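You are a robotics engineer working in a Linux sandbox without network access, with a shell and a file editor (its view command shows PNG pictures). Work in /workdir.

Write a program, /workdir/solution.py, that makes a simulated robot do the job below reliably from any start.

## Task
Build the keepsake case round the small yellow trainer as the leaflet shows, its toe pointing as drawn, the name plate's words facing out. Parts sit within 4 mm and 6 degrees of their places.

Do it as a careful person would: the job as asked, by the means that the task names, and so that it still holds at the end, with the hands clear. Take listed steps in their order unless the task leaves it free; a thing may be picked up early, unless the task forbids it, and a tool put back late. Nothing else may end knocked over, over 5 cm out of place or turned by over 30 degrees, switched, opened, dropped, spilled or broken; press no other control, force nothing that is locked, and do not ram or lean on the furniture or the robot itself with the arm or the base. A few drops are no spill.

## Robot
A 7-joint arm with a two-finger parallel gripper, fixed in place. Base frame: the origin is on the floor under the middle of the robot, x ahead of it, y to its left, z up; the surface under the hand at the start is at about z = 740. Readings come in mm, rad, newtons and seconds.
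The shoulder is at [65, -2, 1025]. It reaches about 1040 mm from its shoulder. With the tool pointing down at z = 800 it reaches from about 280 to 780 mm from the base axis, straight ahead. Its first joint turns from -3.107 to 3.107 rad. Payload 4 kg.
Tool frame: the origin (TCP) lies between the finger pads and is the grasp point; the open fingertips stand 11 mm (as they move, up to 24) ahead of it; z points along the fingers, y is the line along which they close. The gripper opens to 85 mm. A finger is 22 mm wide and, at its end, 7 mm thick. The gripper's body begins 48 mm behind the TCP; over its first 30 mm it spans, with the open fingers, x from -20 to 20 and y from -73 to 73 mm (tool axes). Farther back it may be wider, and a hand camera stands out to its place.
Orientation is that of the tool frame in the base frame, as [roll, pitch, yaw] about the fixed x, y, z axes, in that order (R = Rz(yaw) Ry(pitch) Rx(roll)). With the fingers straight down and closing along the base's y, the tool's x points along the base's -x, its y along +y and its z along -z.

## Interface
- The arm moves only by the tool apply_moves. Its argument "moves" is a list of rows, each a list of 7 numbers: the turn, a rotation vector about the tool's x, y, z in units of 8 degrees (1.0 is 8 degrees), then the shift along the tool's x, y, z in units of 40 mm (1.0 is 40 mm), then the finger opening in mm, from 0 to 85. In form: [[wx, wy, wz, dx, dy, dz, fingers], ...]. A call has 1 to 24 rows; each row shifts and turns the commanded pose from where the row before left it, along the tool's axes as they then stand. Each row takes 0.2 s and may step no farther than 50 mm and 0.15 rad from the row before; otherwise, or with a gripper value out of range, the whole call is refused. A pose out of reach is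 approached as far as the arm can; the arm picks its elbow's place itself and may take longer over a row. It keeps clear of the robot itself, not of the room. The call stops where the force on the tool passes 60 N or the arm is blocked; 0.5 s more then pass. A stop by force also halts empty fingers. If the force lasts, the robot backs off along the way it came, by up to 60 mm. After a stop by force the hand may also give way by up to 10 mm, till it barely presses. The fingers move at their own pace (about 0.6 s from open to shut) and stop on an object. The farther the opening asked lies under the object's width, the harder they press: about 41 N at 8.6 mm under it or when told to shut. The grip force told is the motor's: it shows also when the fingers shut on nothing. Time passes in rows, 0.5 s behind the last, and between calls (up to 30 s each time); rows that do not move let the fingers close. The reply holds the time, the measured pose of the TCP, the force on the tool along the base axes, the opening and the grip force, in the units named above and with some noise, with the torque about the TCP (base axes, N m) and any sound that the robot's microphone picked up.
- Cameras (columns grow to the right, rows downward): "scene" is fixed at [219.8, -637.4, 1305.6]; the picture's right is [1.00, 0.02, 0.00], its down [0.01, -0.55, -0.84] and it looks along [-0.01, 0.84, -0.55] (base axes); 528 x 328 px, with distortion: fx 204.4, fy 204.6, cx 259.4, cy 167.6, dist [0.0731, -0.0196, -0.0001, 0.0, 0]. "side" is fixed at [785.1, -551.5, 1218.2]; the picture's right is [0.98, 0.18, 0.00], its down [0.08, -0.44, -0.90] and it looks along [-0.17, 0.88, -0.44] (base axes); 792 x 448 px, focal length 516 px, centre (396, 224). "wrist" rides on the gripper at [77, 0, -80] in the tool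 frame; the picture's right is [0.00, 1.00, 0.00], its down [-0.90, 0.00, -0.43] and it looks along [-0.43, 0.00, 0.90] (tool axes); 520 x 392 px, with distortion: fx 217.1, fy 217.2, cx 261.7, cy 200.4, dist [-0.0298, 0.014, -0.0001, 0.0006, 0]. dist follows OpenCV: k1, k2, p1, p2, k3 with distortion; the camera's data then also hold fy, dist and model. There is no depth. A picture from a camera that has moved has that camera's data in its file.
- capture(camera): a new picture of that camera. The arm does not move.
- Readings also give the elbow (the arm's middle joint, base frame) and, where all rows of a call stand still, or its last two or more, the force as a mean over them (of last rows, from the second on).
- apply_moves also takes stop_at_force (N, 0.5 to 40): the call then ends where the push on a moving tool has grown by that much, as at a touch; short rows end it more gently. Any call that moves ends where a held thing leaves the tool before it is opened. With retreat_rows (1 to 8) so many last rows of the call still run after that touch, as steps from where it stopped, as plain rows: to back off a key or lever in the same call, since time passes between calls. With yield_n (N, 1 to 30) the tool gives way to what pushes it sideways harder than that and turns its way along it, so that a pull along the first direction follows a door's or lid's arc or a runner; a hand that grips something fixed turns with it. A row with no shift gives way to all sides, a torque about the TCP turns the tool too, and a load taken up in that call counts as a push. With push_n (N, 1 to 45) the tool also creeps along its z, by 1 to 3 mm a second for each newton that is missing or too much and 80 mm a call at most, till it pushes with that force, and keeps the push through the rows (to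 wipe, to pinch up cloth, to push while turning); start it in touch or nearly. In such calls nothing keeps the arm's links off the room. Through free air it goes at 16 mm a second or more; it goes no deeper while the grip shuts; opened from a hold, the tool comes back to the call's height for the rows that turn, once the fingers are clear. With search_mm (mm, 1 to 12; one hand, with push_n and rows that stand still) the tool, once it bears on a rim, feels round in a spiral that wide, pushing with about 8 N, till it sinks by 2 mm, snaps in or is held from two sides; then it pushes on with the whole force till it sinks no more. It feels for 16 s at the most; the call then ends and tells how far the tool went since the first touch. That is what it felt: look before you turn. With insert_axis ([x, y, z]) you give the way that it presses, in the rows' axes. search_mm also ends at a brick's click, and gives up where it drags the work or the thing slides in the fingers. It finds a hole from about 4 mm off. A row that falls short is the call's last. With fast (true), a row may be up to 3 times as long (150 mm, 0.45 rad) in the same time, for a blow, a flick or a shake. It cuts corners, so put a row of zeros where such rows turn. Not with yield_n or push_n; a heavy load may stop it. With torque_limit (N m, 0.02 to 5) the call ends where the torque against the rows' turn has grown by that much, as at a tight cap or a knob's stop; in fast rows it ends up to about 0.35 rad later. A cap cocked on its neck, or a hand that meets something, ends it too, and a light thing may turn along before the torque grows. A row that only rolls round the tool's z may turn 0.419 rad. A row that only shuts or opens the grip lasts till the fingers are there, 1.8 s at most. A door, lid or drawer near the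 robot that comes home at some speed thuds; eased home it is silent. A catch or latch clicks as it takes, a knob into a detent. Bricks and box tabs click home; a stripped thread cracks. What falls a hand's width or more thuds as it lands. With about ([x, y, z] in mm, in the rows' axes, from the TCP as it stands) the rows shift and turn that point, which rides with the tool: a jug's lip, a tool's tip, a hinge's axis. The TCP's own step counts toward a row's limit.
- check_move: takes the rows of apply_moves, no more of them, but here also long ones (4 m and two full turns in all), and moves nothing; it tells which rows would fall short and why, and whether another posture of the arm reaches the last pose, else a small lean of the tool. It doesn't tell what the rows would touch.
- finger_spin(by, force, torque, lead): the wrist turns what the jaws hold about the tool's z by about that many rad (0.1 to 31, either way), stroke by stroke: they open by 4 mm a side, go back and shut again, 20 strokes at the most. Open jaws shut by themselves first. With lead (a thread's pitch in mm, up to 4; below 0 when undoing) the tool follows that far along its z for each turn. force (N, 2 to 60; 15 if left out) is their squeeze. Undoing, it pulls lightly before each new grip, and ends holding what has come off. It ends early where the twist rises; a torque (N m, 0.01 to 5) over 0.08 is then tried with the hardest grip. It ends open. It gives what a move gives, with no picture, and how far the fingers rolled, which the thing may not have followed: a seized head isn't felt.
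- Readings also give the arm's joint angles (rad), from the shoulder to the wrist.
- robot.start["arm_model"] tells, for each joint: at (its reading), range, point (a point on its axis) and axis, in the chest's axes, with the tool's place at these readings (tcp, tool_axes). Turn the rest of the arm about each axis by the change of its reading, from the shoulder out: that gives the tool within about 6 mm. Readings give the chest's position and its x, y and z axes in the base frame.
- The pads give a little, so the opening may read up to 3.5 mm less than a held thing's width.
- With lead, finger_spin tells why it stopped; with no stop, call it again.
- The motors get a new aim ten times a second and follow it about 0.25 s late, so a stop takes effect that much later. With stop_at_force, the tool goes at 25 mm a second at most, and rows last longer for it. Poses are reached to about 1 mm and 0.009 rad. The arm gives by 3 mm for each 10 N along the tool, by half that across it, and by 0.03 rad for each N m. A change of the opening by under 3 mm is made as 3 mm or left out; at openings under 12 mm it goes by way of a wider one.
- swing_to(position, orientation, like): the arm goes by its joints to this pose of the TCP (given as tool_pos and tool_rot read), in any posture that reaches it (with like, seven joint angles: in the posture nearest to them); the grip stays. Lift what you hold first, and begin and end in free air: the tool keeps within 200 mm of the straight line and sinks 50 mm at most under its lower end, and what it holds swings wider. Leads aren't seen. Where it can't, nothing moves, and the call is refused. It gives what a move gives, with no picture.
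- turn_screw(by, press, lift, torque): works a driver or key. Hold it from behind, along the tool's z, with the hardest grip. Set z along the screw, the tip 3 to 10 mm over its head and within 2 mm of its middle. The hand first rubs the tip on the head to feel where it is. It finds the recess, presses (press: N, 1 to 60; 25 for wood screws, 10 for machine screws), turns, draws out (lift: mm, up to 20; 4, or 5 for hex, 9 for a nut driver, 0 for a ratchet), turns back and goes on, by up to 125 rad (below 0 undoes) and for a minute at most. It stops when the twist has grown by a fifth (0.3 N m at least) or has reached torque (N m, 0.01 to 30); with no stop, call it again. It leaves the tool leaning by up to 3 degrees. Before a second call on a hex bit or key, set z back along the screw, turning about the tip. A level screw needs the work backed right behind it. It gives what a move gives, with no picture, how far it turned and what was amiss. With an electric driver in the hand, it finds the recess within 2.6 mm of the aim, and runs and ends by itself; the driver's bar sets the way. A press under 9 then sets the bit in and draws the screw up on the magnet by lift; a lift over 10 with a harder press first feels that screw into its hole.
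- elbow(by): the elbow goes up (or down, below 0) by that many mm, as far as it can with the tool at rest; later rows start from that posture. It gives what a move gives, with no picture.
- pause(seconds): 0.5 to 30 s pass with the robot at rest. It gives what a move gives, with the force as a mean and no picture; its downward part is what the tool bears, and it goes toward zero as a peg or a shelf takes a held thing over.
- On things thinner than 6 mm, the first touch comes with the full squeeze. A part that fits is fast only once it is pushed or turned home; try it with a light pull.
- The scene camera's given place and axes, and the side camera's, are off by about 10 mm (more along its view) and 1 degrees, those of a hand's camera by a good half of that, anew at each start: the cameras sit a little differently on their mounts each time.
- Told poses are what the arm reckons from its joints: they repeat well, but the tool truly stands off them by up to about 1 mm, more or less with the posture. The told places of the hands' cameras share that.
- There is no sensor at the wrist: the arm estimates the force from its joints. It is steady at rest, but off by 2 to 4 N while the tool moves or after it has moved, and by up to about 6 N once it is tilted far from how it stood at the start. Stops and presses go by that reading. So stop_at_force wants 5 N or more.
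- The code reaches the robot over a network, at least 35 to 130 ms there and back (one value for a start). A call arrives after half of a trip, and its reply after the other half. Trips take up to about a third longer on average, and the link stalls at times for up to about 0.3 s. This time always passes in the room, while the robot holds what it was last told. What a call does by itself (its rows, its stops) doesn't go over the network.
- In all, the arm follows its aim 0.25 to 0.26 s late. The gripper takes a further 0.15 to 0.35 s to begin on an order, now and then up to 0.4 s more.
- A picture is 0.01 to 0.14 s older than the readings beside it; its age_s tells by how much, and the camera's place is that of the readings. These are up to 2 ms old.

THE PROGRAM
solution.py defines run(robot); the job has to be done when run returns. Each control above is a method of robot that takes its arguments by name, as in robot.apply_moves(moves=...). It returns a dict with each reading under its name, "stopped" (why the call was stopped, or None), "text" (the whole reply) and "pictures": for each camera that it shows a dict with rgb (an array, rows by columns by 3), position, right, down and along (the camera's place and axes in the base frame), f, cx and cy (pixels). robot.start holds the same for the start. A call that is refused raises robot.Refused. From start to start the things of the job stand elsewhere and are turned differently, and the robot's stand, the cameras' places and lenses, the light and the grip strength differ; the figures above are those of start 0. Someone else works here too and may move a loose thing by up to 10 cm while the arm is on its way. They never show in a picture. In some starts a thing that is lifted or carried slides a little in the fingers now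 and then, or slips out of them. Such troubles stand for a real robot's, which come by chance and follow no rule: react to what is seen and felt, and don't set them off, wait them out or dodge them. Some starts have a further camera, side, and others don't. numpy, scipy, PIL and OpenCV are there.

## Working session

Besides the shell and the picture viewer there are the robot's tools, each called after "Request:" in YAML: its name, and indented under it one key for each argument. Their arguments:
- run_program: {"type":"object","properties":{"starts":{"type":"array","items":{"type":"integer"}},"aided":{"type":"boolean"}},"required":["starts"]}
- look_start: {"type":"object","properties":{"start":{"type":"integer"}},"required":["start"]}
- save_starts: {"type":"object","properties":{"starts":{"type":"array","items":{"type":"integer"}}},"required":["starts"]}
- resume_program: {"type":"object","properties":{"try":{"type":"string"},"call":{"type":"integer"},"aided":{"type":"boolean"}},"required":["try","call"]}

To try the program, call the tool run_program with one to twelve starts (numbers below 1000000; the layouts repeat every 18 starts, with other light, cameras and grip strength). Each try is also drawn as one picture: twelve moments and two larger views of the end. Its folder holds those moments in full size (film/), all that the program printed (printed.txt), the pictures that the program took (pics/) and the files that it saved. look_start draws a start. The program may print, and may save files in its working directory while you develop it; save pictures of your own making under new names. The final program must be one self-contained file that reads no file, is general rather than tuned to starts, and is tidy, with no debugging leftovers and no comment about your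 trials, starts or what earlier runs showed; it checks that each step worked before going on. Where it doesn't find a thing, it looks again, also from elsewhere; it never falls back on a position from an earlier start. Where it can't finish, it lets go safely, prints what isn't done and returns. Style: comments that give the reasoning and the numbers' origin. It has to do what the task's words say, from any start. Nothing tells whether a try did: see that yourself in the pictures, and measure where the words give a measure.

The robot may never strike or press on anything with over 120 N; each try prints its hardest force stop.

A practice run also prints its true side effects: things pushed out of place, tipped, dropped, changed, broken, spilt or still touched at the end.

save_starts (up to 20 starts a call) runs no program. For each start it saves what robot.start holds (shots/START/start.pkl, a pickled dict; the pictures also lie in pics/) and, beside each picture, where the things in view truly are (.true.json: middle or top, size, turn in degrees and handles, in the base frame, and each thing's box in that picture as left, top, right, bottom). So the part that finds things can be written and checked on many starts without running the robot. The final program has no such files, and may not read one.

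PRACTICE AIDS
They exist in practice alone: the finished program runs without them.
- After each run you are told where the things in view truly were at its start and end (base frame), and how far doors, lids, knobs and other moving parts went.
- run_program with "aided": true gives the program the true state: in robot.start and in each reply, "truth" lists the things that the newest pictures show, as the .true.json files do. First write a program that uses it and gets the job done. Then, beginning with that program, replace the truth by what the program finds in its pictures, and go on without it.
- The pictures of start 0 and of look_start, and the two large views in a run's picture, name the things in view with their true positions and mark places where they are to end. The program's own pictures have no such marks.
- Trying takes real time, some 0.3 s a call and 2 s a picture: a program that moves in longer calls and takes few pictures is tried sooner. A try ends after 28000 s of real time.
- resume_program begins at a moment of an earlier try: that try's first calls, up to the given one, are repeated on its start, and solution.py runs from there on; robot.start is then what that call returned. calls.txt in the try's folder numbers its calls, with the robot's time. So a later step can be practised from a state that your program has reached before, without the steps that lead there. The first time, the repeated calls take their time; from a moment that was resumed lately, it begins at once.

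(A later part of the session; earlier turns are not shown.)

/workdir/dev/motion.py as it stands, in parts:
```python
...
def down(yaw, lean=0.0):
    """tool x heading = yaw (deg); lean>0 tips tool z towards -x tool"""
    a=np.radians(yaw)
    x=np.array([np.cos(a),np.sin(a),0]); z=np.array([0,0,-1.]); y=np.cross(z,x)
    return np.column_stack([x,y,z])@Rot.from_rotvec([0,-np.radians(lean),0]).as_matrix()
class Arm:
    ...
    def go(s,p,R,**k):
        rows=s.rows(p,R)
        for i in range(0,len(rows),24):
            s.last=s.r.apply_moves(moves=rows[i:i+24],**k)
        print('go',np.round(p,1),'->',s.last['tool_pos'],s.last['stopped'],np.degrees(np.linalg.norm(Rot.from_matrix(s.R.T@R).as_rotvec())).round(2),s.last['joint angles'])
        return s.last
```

Request:
run_program:
  starts: [1]
  aided: true

```text
start 1: the program ran to its end; ended at 14 s after 15 calls; force stops 0; side effects: none; picture: runs/002_start1/film.png
truly, at the start (base frame, mm): oak case base middle [448.0, 219.0, 750.0], turned 22.0 degrees; case back wall middle [228.0, 447.0, 809.0], turned 49.0 degrees; grooved post middle [543.0, -5.0, 809.0], turned -37.0 degrees; grooved post middle [591.0, -41.0, 809.0], turned -37.0 degrees; small yellow trainer middle [646.0, 81.0, 785.0], turned 53.0 degrees; short pane middle [286.0, 303.0, 799.0], turned 49.0 degrees; short pane middle [378.0, 408.0, 799.0], turned 49.0 degrees; long pane middle [279.0, 402.0, 799.0], turned 49.0 degrees; name plate middle [535.0, -65.0, 764.0], turned -37.0 degrees; oak case lid middle [805.0, -52.0, 767.0], turned 11.0 degrees; pane rack middle [281.0, 400.0, 753.0], turned -41.0 degrees; leaflet middle [665.0, 410.0, 873.0], turned -47.0 degrees; case lid board middle [672.0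, -8.0, 752.0], turned -37.0 degrees
truly, at the end (base frame, mm): oak case base middle [448.0, 219.0, 750.0], turned 22.0 degrees; case back wall middle [228.0, 447.0, 809.0], turned 49.0 degrees; grooved post middle [543.0, -5.0, 809.0], turned -37.0 degrees; grooved post middle [591.0, -41.0, 809.0], turned -37.0 degrees; small yellow trainer middle [646.0, 81.0, 785.0], turned 53.0 degrees; short pane middle [286.0, 303.0, 799.0], turned 49.0 degrees; short pane middle [378.0, 408.0, 799.0], turned 49.0 degrees; long pane middle [279.0, 402.0, 799.0], turned 49.0 degrees; name plate middle [535.0, -65.0, 764.0], turned -37.0 degrees; oak case lid middle [805.0, -52.0, 767.0], turned 11.0 degrees; leaflet middle [665.0, 410.0, 873.0], turned -47.0 degrees; pane rack middle [281.0, 400.0, 753.0], turned -41.0 degrees
'yaw': 53.0, 'tilt': 0, 'foot_top_z': [749.0, 822.0]}, {'name': 'short pane', 'centre': [286.0, 303.0, 799.0], 'size': [90.0, 3.0, 100.0], 'yaw': 49.0, 'tilt': 2, 'foot_top_z': [749.0, 849.0]}, {'name': 'short pane', 'centre': [378.0, 408.0, 799.0], 'size': [90.0, 3.0, 100.0], 'yaw': 49.0, 'tilt': 2, 'foot_top_z': [749.0, 849.0]}, {'name': 'long pane', 'centre': [279.0, 402.0, 799.0], 'size': [216.0, 3.0, 100.0], 'yaw': 49.0, 'tilt': 2, 'foot_top_z': [749.0, 849.0]}, {'name': 'name plate', 'centre': [535.0, -65.0, 764.0], 'size': [60.0, 3.0, 30.0], 'yaw': -37.0, 'tilt': 0, 'foot_top_z': [749.0, 779.0]}, {'name': 'oak case lid', 'centre': [805.0, -52.0, 767.0], 'size': [256.0, 130.0, 36.0], 'yaw': 11.0, 'tilt': 0, 'foot_top_z': [749.0, 785.0]}, {'name': 'pane rack', 'centre': [281.0, 400.0, 753.0], 'size': [200.0, 290.0, 27.0], 'yaw': -41.0, 'tilt': 0, 'foot_top_z': [740.0, 767.0]}, {'name': 'leaflet', 'centre': [665.0, 410.0, 873.0], 'size': [420.0,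 193.0, 265.0], 'yaw': -47.0, 'tilt': 0, 'foot_top_z': [740.0, 1005.0]}, {'name': 'case lid board', 'centre': [672.0, -8.0, 752.0], 'size': [270.0, 300.0, 25.0], 'yaw': -37.0, 'tilt': 0, 'foot_top_z': [740.0, 765.0]}]
go [ 400.2  172.4 1067.1] -> [400.0, 172.3, 1067.9] None 0.19 [-0.101, 0.237, -0.719, 1.58, 0.157, 1.381, 2.508]
clock: 1.0
tool_pos: [400.0, 172.3, 1067.9]
tool_rot: [3.14, 0.003, 3.141]
wrist_force: [-0.3, -0.6, -2.4]
ft_torque: [0.15, -0.2, -0.07]
finger_gap: 85.0
finger_force: 0.1
joint angles: [-0.101, 0.237, -0.719, 1.58, 0.157, 1.381, 2.508]
elbow: [154.0, -15.8, 1435.0]
joints allow a turn about the tool's z of: [5.76, -1.396]
chest position: [0.1, 0.0, 1024.9]
chest axes: [[1.0, 0.0, 0.0], [0.0, 1.0, 0.0], [0.0, 0.0, 1.0]] dict_keys([])
go [ 526.9  281.2 1020.8] -> [526.1, 281.4, 1019.4] None 0.49 [-0.227, 0.447, -0.974, 1.726, 0.466, 0.675, 2.997]
go [531.7 477.1 989.4] -> [533.0, 477.0, 990.2] None 0.15 [0.386, 0.695, -0.759, 1.367, 0.764, 0.808, 2.573]
go [596.5 407.7 989.4] -> [595.4, 408.8, 989.2] None 0.15 [0.183, 0.723, -0.824, 1.356, 0.721, 0.796, 2.765]
go [657.9 341.8 989.4] -> [658.5, 340.4, 989.1] None 0.16 [0.014, 0.787, -0.887, 1.276, 0.684, 0.834, 2.971]
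go [722.7 272.4 989.4] -> [722.8, 272.7, 989.5] None 0.17 [-0.157, 0.979, -1.183, 1.108, 0.916, 1.026, 3.06]
go [657.  265.8 919.9] -> [656.7, 265.4, 919.8] None 0.28 [-0.136, 0.969, -1.108, 1.285, 0.918, 1.04, 2.944]
go [520.6 412.1 919.9] -> [520.6, 413.1, 921.2] None 0.04 [0.19, 0.857, -1.037, 1.452, 0.965, 0.979, 2.494]
```

```bash
cd /workdir; ls -R runs/002_start1 | head -60; cat runs/002_start1/calls.txt | cut -c1-200; python3 -c "
import cv2,numpy as np
d='runs/002_start1/'
import glob
f=lambda n: cv2.imread(glob.glob(d+'**/'+n+'.png',recursive=True)[0])
cv2.imwrite('pics/a.png',cv2.resize(f('leaf_all'),None,fx=3,fy=3,interpolation=cv2.INTER_CUBIC))
"
```

```text
runs/002_start1:
calls.txt
film
film.png
leaf_all.png
leaf_b0.png
leaf_b1.png
leaf_t0.png
leaf_t1.png
leaf_t2.png
leaf_t3.png
pics
printed.txt
solution.py

runs/002_start1/film:
00_0s.png
01_0s.png
02_6s.png
03_6s.png
04_6s.png
05_6s.png
06_11s.png
07_11s.png
08_11s.png
09_11s.png
10_14s.png
11_14s.png

runs/002_start1/pics:
000_scene.json
000_scene.png
000_side.json
000_side.png
000_wrist.json
000_wrist.png
003_wrist.json
003_wrist.png
006_wrist.json
006_wrist.png
008_wrist.json
008_wrist.png
010_wrist.json
010_wrist.png
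013_wrist.json
013_wrist.png
015_wrist.json
015_wrist.png
017_wrist.json
017_wrist.png
1 1.0 s apply_moves
2 3.1 s apply_moves
3 3.2 s capture
4 5.6 s apply_moves
5 5.7 s capture
6 7.7 s apply_moves
7 7.8 s capture
8 9.2 s apply_moves
9 9.3 s capture
10 10.7 s apply_moves
11 10.8 s capture
12 12.1 s apply_moves
13 12.2 s capture
14 14.2 s apply_moves
15 14.3 s capture
```

View /workdir/pics/a.png

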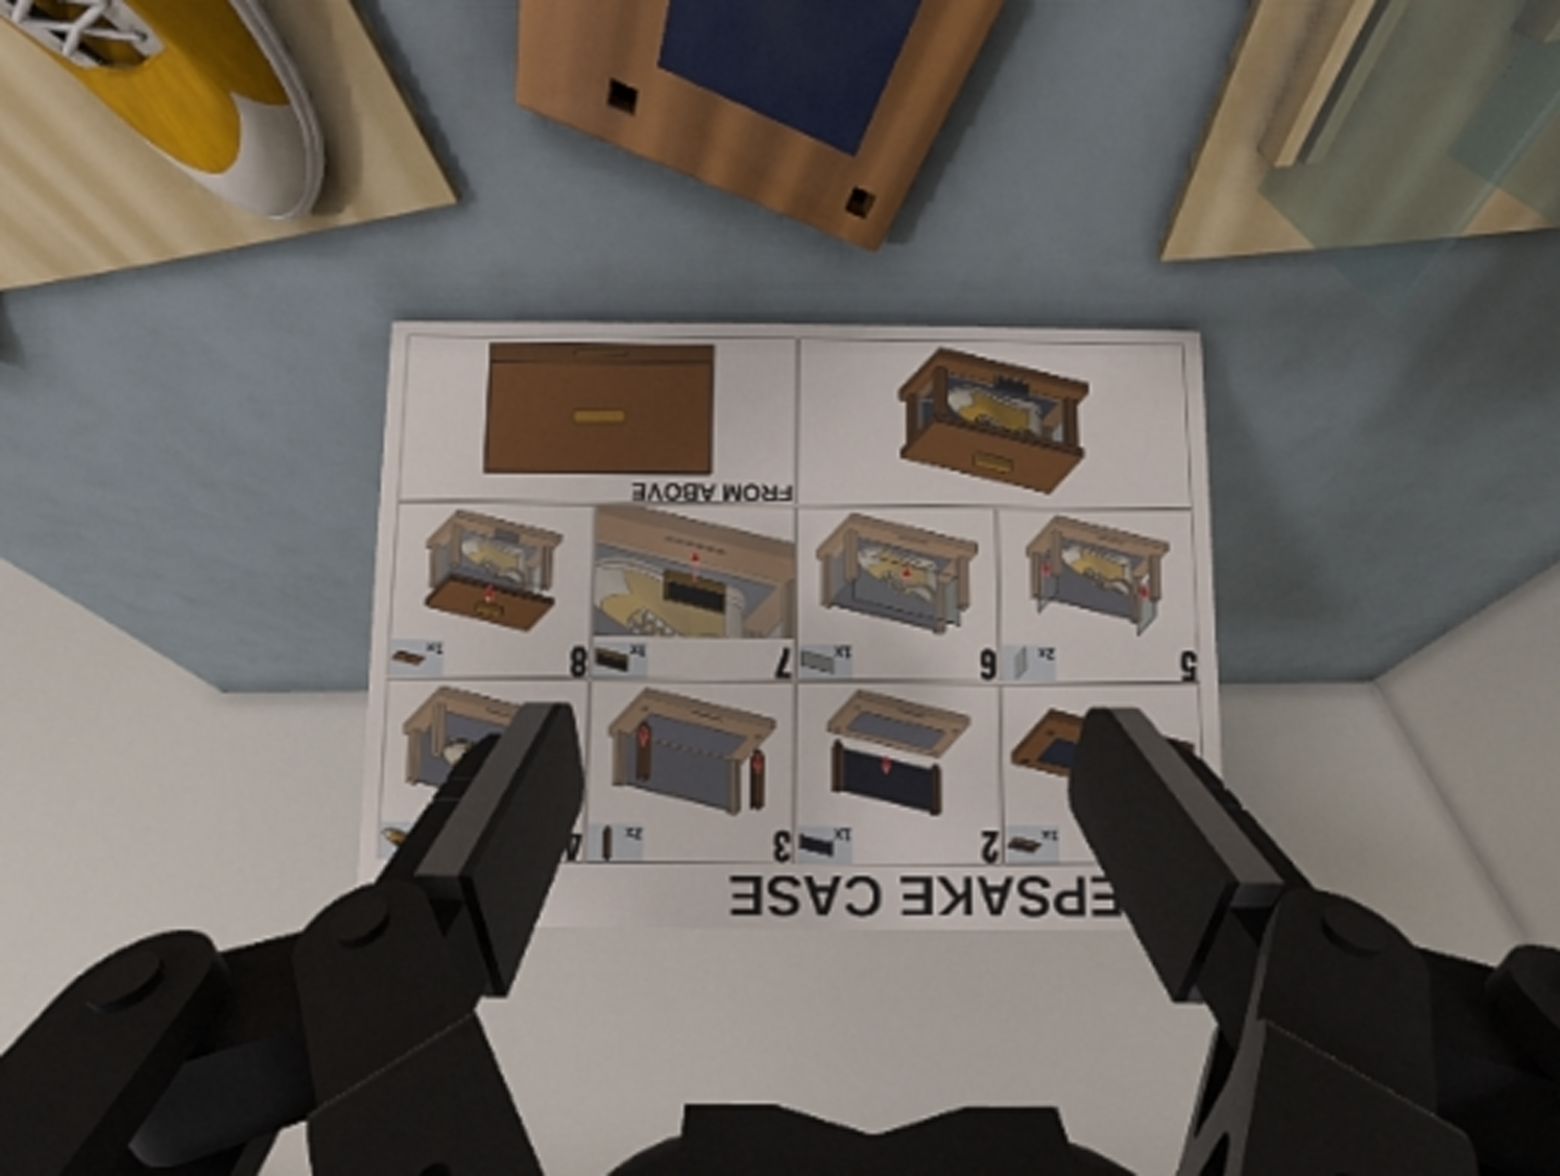

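```bash
cd /workdir; python3 -c "
import cv2,numpy as np
d='runs/002_start1/'
f=lambda n: cv2.imread(d+n+'.png')[::-1,::-1]
g=lambda n: cv2.convertScaleAbs(cv2.resize(f(n)[110:,70:450],None,fx=2.5,fy=2.5,interpolation=cv2.INTER_CUBIC),alpha=1.4)
cv2.imwrite('pics/a.png',np.vstack([np.hstack([g('leaf_t0'),g('leaf_t1')]),np.hstack([g('leaf_t2'),g('leaf_t3')])]))
cv2.imwrite('pics/b.png',np.hstack([g('leaf_b1'),g('leaf_b0')]))
"
```

```text
(no output)
```

View /workdir/pics/a.png

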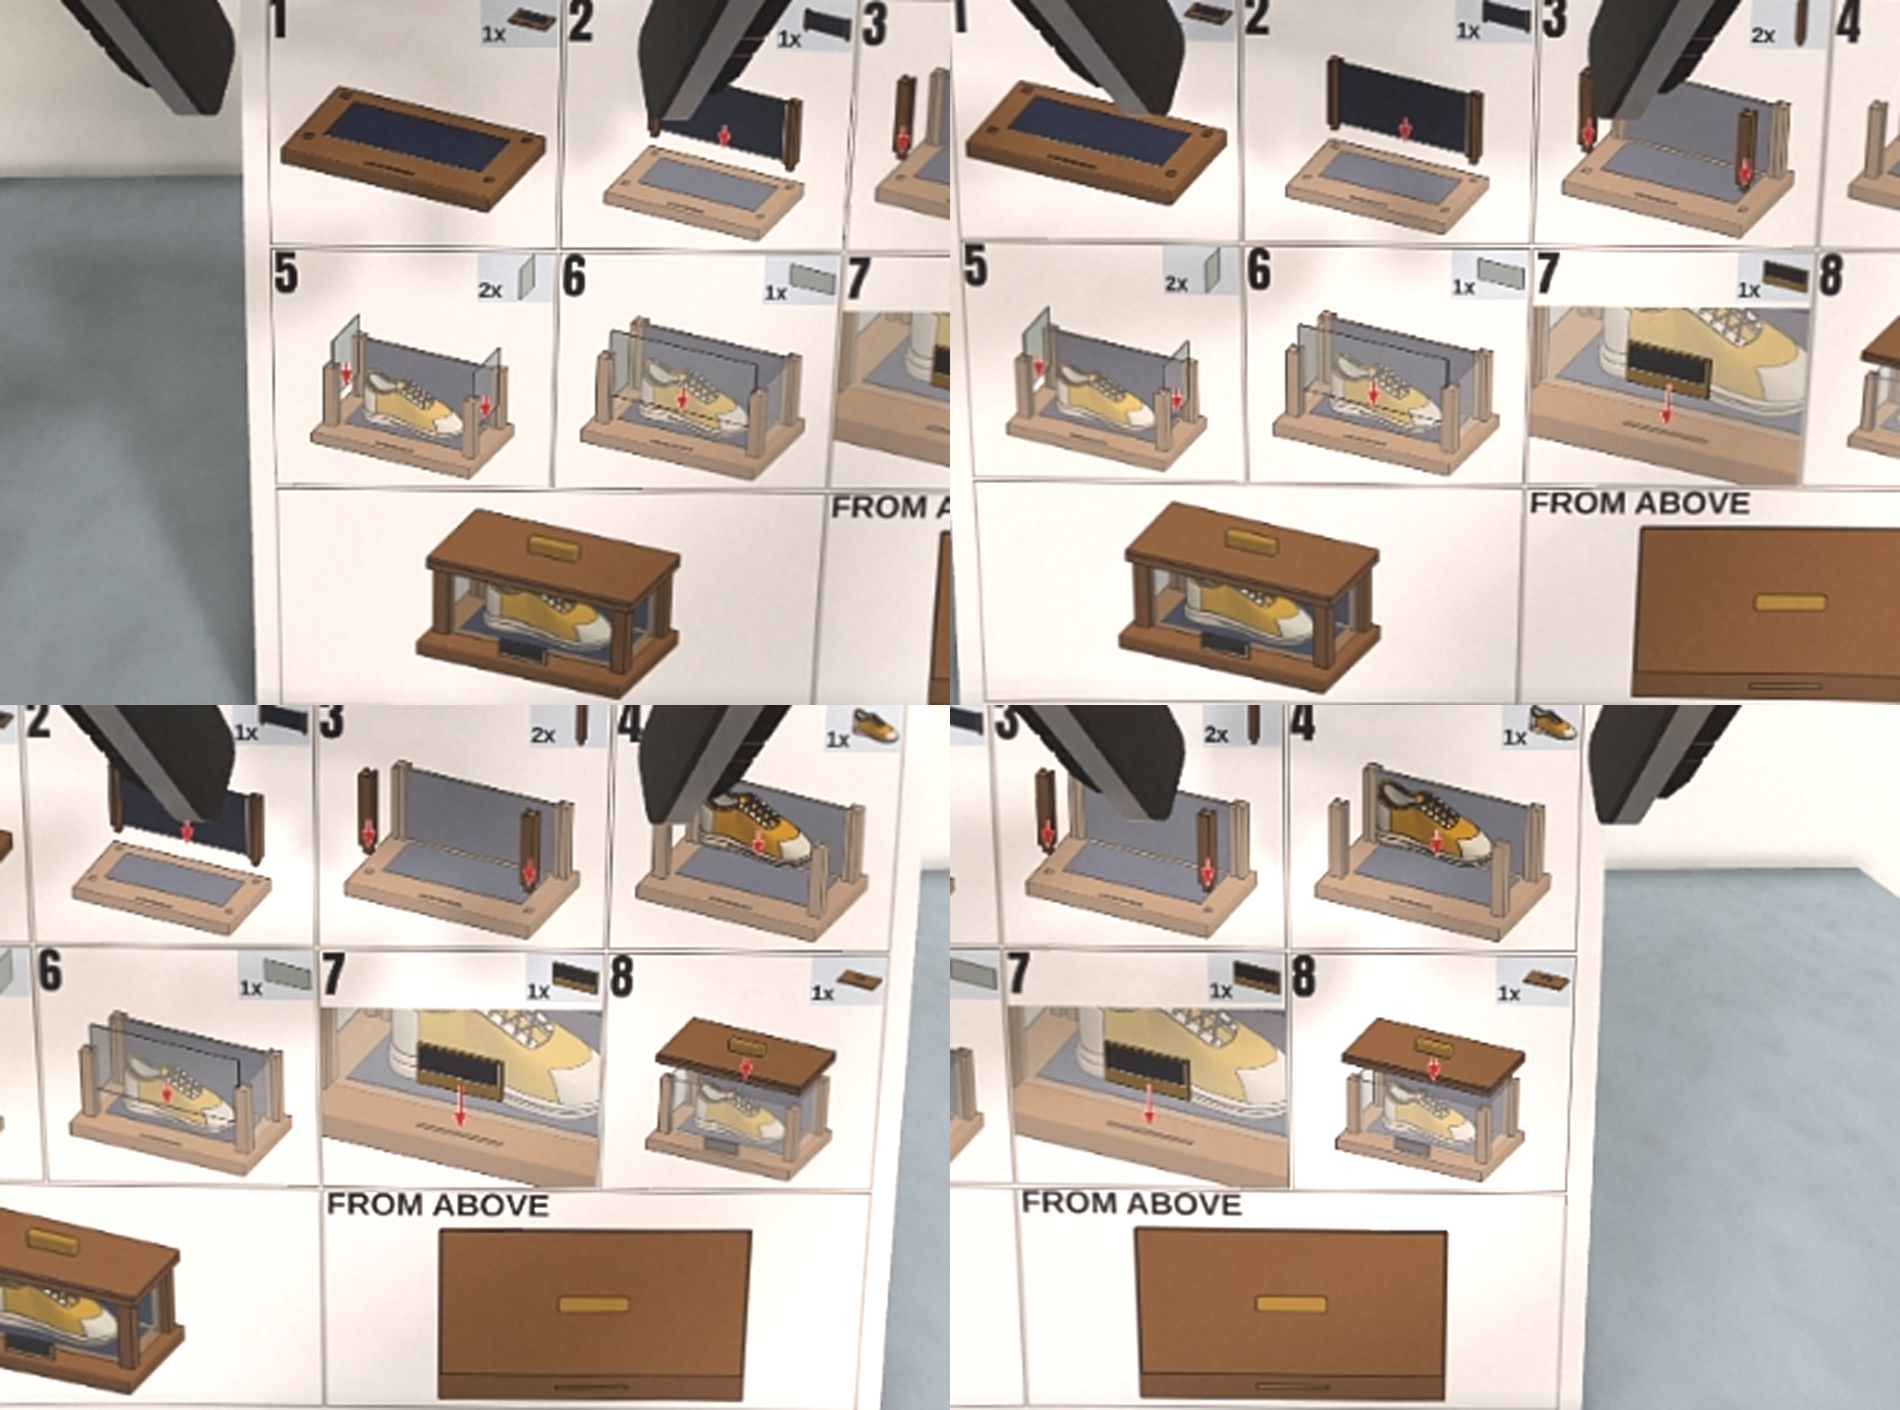

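View /workdir/pics/b.png

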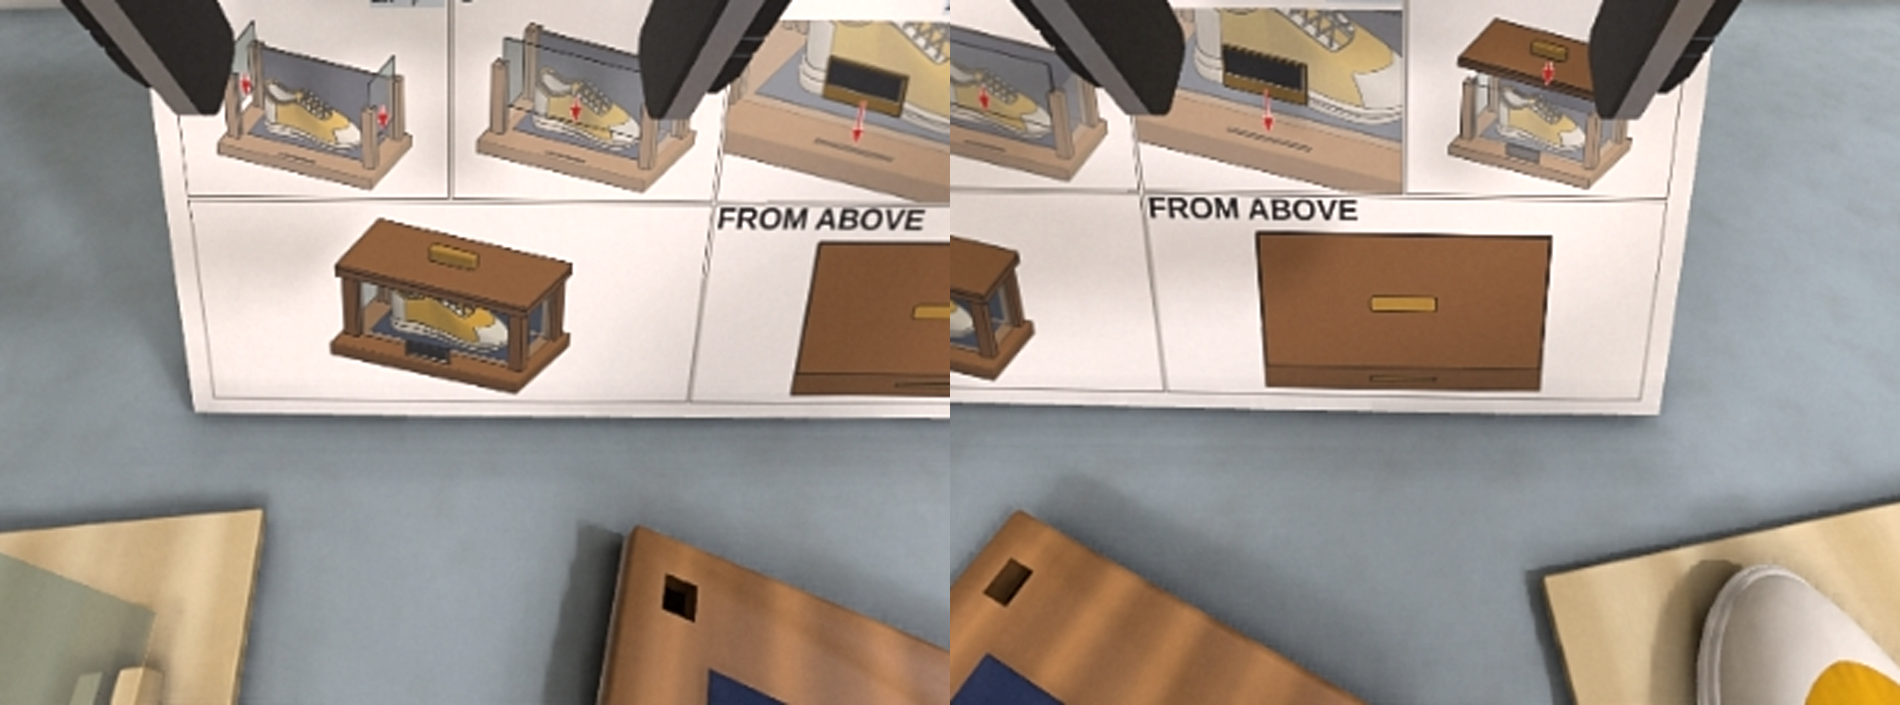

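```bash
cd /workdir; cat dev/motion.py > solution.py; cat >> solution.py <<'EOF'
import json
def run(robot):
    a=Arm(robot)
    T={}
    for t in robot.start['truth']: T.setdefault(t['name'],[]).append(t)
    log={}
    def view(target,dist,el,name,h):
        R=down(h,lean=90-el-25.5)
        along=R@np.array([-0.43,0,0.903])
        cam=np.array(target)-dist*along
        p=cam-R@np.array([77,0,-80.])
        up=max(a.p[2],p[2],940)
        if a.p[2]<930: a.go([*a.p[:2],up],a.R)
        if p[2]<930: a.go([*p[:2],up],R)
        a.go(p,R)
        a.last=robot.pause(seconds=0.5)
        r=robot.capture(camera='wrist')
        log[name]=r
        cv2.imwrite(name+'.png',r['pictures']['wrist']['rgb'][...,::-1])
    def fr(t):
        y=np.radians(t['yaw']); return np.array(t['centre']),np.array([np.cos(y),np.sin(y),0]),np.array([-np.sin(y),np.cos(y),0]),np.array([0,0,1.])
    a.go(a.p+[0,0,60],a.R)
    b=T['oak case base'][0]; c,ex,ey,ez=fr(b)
    view(c,260,80,'base_top',b['yaw']+180)
    view(c+ex*110,170,80,'base_r',b['yaw']+180)
    view(c-ex*110,170,80,'base_l',b['yaw']+180)
    view(c-ey*60,150,80,'base_slot',b['yaw']+180)
    P=T['grooved post']; 
    for i,p in enumerate(P):
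        c,ex,ey,ez=fr(p)
        view(c+ez*58,135,75,f'post_top{i}',p['yaw']+270)
    c=(np.array(P[0]['centre'])+P[1]['centre'])/2
    view(c,230,35,'posts_front',P[0]['yaw']+270)
    view(c,230,45,'posts_side',P[0]['yaw']+180)
    n=T['name plate'][0]; c,ex,ey,ez=fr(n)
    view(c,170,35,'plate',n['yaw']+270)
    s=T['small yellow trainer'][0]; c,ex,ey,ez=fr(s)
    view(c,230,80,'shoe',s['yaw']+180)
    s=T['oak case lid'][0]; c,ex,ey,ez=fr(s)
    view(c,230,60,'lid',180)
    w=T['case back wall'][0]; c,ex,ey,ez=fr(w)
    view(c+ez*58-ex*113,135,75,'wall_top0',w['yaw']+180)
    view(c+ez*58+ex*113,135,75,'wall_top1',w['yaw']+180)
    view(c-ex*113,230,40,'wall_end',w['yaw']+180)
    r=T['pane rack'][0]; c,ex,ey,ez=fr(r)
    view(c+ez*50,300,75,'rack_top',w['yaw']+180)
    view(c+ez*50,300,50,'rack_front',w['yaw']+270)
    view(c+ez*50,300,50,'rack_back',w['yaw']+180)
    pickle.dump(log,open('log.pkl','wb'))
EOF
python3 -c "
import cv2,numpy as np
ims=[]
for s in range(18):
    im=cv2.imread(f'/workdir/shots/{s}/pics/000_side.png')
    g=im.astype(int)
    ims.append(im)
c={0:(510,170),1:(440,195),2:(410,195),3:(530,190),4:(465,180),5:(465,170),6:(400,160),7:(600,185),8:(620,175),9:(545,205),10:(470,210),11:(420,220),12:(440,195),13:(440,170),14:(470,180),15:(485,150),16:(470,185),17:(475,135)}
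t=[]
for s in range(18):
    x,y=c[s]; im=cv2.copyMakeBorder(ims[s],100,100,100,100,cv2.BORDER_CONSTANT)
    t.append(cv2.resize(im[y+10:y+190,x+5:x+205],None,fx=1.6,fy=1.6,interpolation=cv2.INTER_CUBIC))
cv2.imwrite('pics/a.png',np.vstack([np.hstack(t[i*6:i*6+6]) for i in range(3)]))
"
```

```text
(no output)
```

Request:
run_program:
  starts: [1]
  aided: true

```text
start 1: the program ran to its end; ended at 88 s after 77 calls; force stops 0; side effects: none; picture: runs/003_start1/film.png
truly, at the start (base frame, mm): oak case base middle [448.0, 219.0, 750.0], turned 22.0 degrees; case back wall middle [228.0, 447.0, 809.0], turned 49.0 degrees; grooved post middle [543.0, -5.0, 809.0], turned -37.0 degrees; grooved post middle [591.0, -41.0, 809.0], turned -37.0 degrees; small yellow trainer middle [646.0, 81.0, 785.0], turned 53.0 degrees; short pane middle [286.0, 303.0, 799.0], turned 49.0 degrees; short pane middle [378.0, 408.0, 799.0], turned 49.0 degrees; long pane middle [279.0, 402.0, 799.0], turned 49.0 degrees; name plate middle [535.0, -65.0, 764.0], turned -37.0 degrees; oak case lid middle [805.0, -52.0, 767.0], turned 11.0 degrees; pane rack middle [281.0, 400.0, 753.0], turned -41.0 degrees; leaflet middle [665.0, 410.0, 873.0], turned -47.0 degrees; case lid board middle [672.0, -8.0, 752.0], turned -37.0 degrees
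truly, at the end (base frame, mm): oak case base middle [448.0, 219.0, 750.0], turned 22.0 degrees; case back wall middle [228.0, 447.0, 809.0], turned 49.0 degrees; grooved post middle [543.0, -5.0, 809.0], turned -37.0 degrees; grooved post middle [591.0, -41.0, 809.0], turned -37.0 degrees; small yellow trainer middle [646.0, 81.0, 785.0], turned 53.0 degrees; short pane middle [286.0, 303.0, 799.0], turned 49.0 degrees; short pane middle [378.0, 408.0, 799.0], turned 49.0 degrees; long pane middle [279.0, 402.0, 799.0], turned 49.0 degrees; name plate middle [535.0, -65.0, 764.0], turned -37.0 degrees; oak case lid middle [805.0, -52.0, 767.0], turned 11.0 degrees; pane rack middle [281.0, 400.0, 753.0], turned -41.0 degrees
17.7 -88.4 909.4] -> [531.6, -43.6, 934.6] None 16.69 [-0.74, 1.573, -2.278, 1.691, 1.491, 2.047, 3.061]
go [516.5  15.1 940. ] -> [515.8, 15.0, 940.3] None 0.33 [-0.625, 1.075, -1.73, 1.885, 1.375, 1.681, 1.215]
go [516.5  15.1 922.1] -> [516.8, 14.9, 921.9] None 0.35 [-0.621, 1.098, -1.698, 1.911, 1.405, 1.653, 1.196]
go [516.7  14.9 940. ] -> [517.5, 13.7, 940.4] None 0.49 [-0.628, 1.079, -1.731, 1.873, 1.374, 1.684, 1.232]
go [515.3 -91.2 940. ] -> [515.1, -82.1, 939.6] None 7.14 [-0.918, 1.744, -2.48, 1.868, 1.522, 1.979, 3.058]
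go [515.3 -91.2 829.9] -> [514.3, -82.7, 933.4] None 6.81 [-0.876, 1.785, -2.539, 1.868, 1.553, 2.049, 3.065]
go [653.8  91.4 940. ] -> [586.1, 8.6, 937.2] None 21.6 [-0.531, 1.482, -2.143, 1.452, 1.567, 2.049, 3.058]
go [653.8  91.4 913.9] -> [588.2, 13.6, 936.1] None 20.66 [-0.511, 1.473, -2.128, 1.431, 1.569, 2.053, 3.056]
go [773.1 -52.  940. ] -> [773.7, -50.5, 939.4] None 0.21 [-0.187, 1.276, -1.588, 0.288, 1.51, 1.778, 3.033]
go [773.1 -52.  892.6] -> [773.1, -52.7, 892.2] None 0.34 [-0.269, 1.347, -1.627, 0.475, 1.534, 1.717, 2.93]
go [773.1 -52.9 940. ] -> [773.7, -52.5, 940.3] None 0.44 [-0.185, 1.276, -1.593, 0.278, 1.517, 1.782, 3.035]
go [171.1 381.5 940. ] -> [168.8, 380.7, 938.9] None 0.54 [0.508, 1.035, -1.585, 1.644, 0.859, 1.606, 1.85]
go [171.1 381.5 904.7] -> [171.3, 380.2, 904.8] None 0.26 [0.496, 1.091, -1.562, 1.7, 0.916, 1.546, 1.829]
go [171.4 380.1 940. ] -> [171.8, 380.7, 939.7] None 0.0 [0.492, 1.038, -1.597, 1.648, 0.862, 1.6, 1.855]
go [319.4 552.1 940. ] -> [319.6, 551.6, 938.6] None 0.63 [0.864, 1.204, -1.332, 0.586, 1.058, 1.908, 2.529]
go [319.4 552.1 904.7] -> [319.7, 552.0, 905.4] None 0.65 [0.82, 1.229, -1.321, 0.705, 1.056, 1.815, 2.468]
go [319.6 552.1 940. ] -> [319.2, 552.2, 939.5] None 0.0 [0.852, 1.19, -1.312, 0.623, 1.038, 1.878, 2.505]
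go [106.1 306.7 940. ] -> [108.2, 307.1, 940.1] None 0.13 [0.433, 0.515, -1.735, 2.354, 1.107, 1.096, 1.176]
go [106.1 306.7 916.1] -> [105.5, 306.2, 916.1] None 0.22 [0.55, 0.525, -1.609, 2.405, 1.187, 1.047, 1.068]
go [ 105.5  306.4 1000.2] -> [105.8, 307.0, 1000.0] None 0.17 [0.262, 0.527, -1.99, 2.218, 0.962, 1.269, 1.344]
go [ 270.3  387.7 1000.2] -> [270.5, 386.5, 999.5] None 0.23 [0.408, 1.002, -1.595, 1.361, 0.859, 1.805, 2.154]
go [355.1 335.6 974.8] -> [327.9, 351.4, 982.3] None 29.54 [0.255, 1.393, -2.19, 1.585, 1.262, 2.047, 3.054]
go [216.6 325.9 974.8] -> [216.8, 325.3, 974.6] None 0.42 [0.173, 0.911, -1.916, 2.068, 1.098, 1.492, 1.637]
```

View /workdir/pics/a.png

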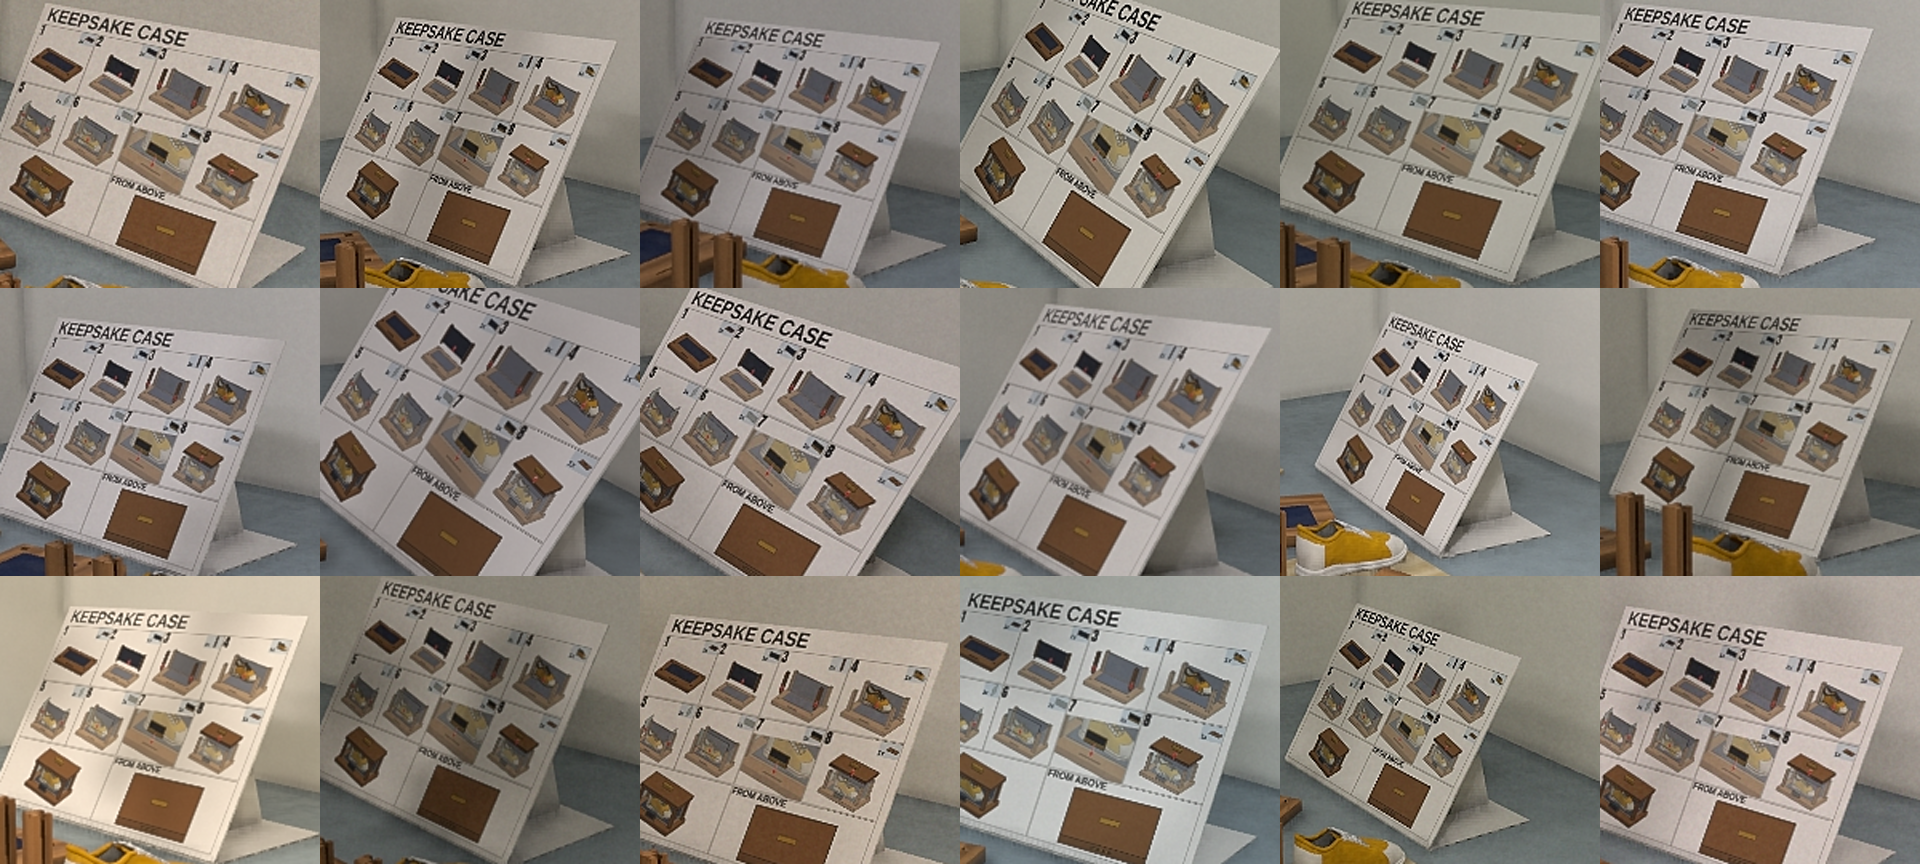

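```bash
cd /workdir; cat > dev/mont.py <<'EOF'
import cv2,numpy as np,sys
def mont(files,out,cols=2,scale=1.8,crop=None,gain=1.0,rot=False):
    ims=[]
    for f in files:
        im=cv2.imread(f) if isinstance(f,str) else f
        if crop: im=im[crop[1]:crop[3],crop[0]:crop[2]]
        if rot: im=im[::-1,::-1]
        im=cv2.convertScaleAbs(cv2.resize(im,None,fx=scale,fy=scale,interpolation=cv2.INTER_CUBIC),alpha=gain)
        if isinstance(f,str): cv2.putText(im,f.split('/')[-1],(5,15),0,0.5,(0,255,255),1)
        ims.append(im)
    H=max(i.shape[0] for i in ims);W=max(i.shape[1] for i in ims)
    ims=[cv2.copyMakeBorder(i,0,H-i.shape[0],0,W-i.shape[1],0) for i in ims]
    while len(ims)%cols: ims.append(ims[0]*0)
    cv2.imwrite(out,np.vstack([np.hstack(ims[i:i+cols]) for i in range(0,len(ims),cols)]))
EOF
python3 -c "
import sys; sys.path.append('dev')
from mont import *
d='runs/003_start1/'
mont([d+n+'.png' for n in 'base_top base_r base_l base_slot'.split()],'pics/a.png',gain=1.3)
mont([d+n+'.png' for n in 'post_top0 post_top1 posts_front posts_side'.split()],'pics/b.png',gain=1.3)
mont([d+n+'.png' for n in 'wall_top0 wall_top1 wall_end rack_top'.split()],'pics/c.png',gain=1.3)
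"; grep ^go runs/003_start1/printed.txt | head -20
```

```text
go [ 400.2  172.4 1047.1] -> [399.5, 172.4, 1048.1] None 0.13 [-0.096, 0.25, -0.716, 1.63, 0.168, 1.321, 2.498]
go [ 455.3  221.9 1048.1] -> [455.7, 222.5, 1047.5] None 0.34 [0.141, 0.665, -0.733, 1.098, 0.319, 1.775, 2.737]
go [455.3 221.9 908.5] -> [455.9, 221.8, 908.0] None 0.35 [0.112, 0.775, -0.703, 1.389, 0.389, 1.4, 2.683]
go [455.9 221.9 940. ] -> [455.2, 221.3, 940.4] None 0.11 [0.106, 0.737, -0.719, 1.346, 0.368, 1.473, 2.695]
go [571.7 269.  940. ] -> [572.1, 270.3, 939.4] None 0.43 [0.304, 1.047, -0.639, 0.642, 0.461, 1.82, 2.852]
go [571.7 269.  819.8] -> [572.5, 268.2, 820.0] None 0.37 [0.265, 1.138, -0.616, 0.855, 0.492, 1.539, 2.805]
go [571.9 268.  940. ] -> [571.7, 267.6, 940.6] None 0.25 [0.298, 1.031, -0.632, 0.668, 0.459, 1.803, 2.847]
go [367.7 186.6 940. ] -> [366.9, 187.0, 939.7] None 0.56 [0.003, 0.555, -0.784, 1.691, 0.302, 1.312, 2.655]
go [367.7 186.6 819.8] -> [367.4, 186.5, 819.0] None 0.71 [0.077, 0.754, -0.668, 1.822, 0.424, 1.016, 2.574]
go [367.6 187.  940. ] -> [367.2, 186.3, 941.0] None 0.23 [-0.005, 0.56, -0.785, 1.682, 0.291, 1.321, 2.658]
go [495.4 173.4 940. ] -> [496.4, 174.4, 938.0] None 0.53 [0.019, 0.787, -0.714, 1.258, 0.407, 1.534, 2.815]
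go [495.4 173.4 800.1] -> [495.6, 173.6, 800.1] None 0.17 [0.047, 0.948, -0.627, 1.424, 0.496, 1.22, 2.756]
go [495.4 173.3 940. ] -> [495.0, 173.4, 939.2] None 0.29 [0.023, 0.77, -0.703, 1.279, 0.405, 1.515, 2.813]
go [558.8  16.  940. ] -> [553.5, 25.3, 941.0] None 2.04 [-0.421, 1.286, -1.806, 1.323, 1.33, 2.051, 3.06]
go [558.8  16.  904.7] -> [556.1, 20.0, 913.6] None 0.89 [-0.436, 1.358, -1.836, 1.367, 1.395, 2.051, 3.061]
go [555.9  19.8 940. ] -> [554.5, 21.4, 930.8] None 0.61 [-0.433, 1.326, -1.845, 1.356, 1.374, 2.059, 3.06]
go [606.8 -20.  940. ] -> [555.1, 20.0, 930.6] None 1.54 [-0.435, 1.326, -1.843, 1.353, 1.374, 2.059, 3.058]
go [606.8 -20.  904.7] -> [556.4, 18.4, 929.0] None 1.77 [-0.44, 1.326, -1.84, 1.361, 1.379, 2.053, 3.058]
go [556.5  18.5 940. ] -> [554.8, 19.5, 939.0] None 0.11 [-0.44, 1.297, -1.827, 1.349, 1.353, 2.047, 3.063]
go [517.7 -88.4 940. ] -> [536.5, -35.3, 940.0] None 19.73 [-0.703, 1.524, -2.227, 1.649, 1.478, 2.051, 3.063]
```

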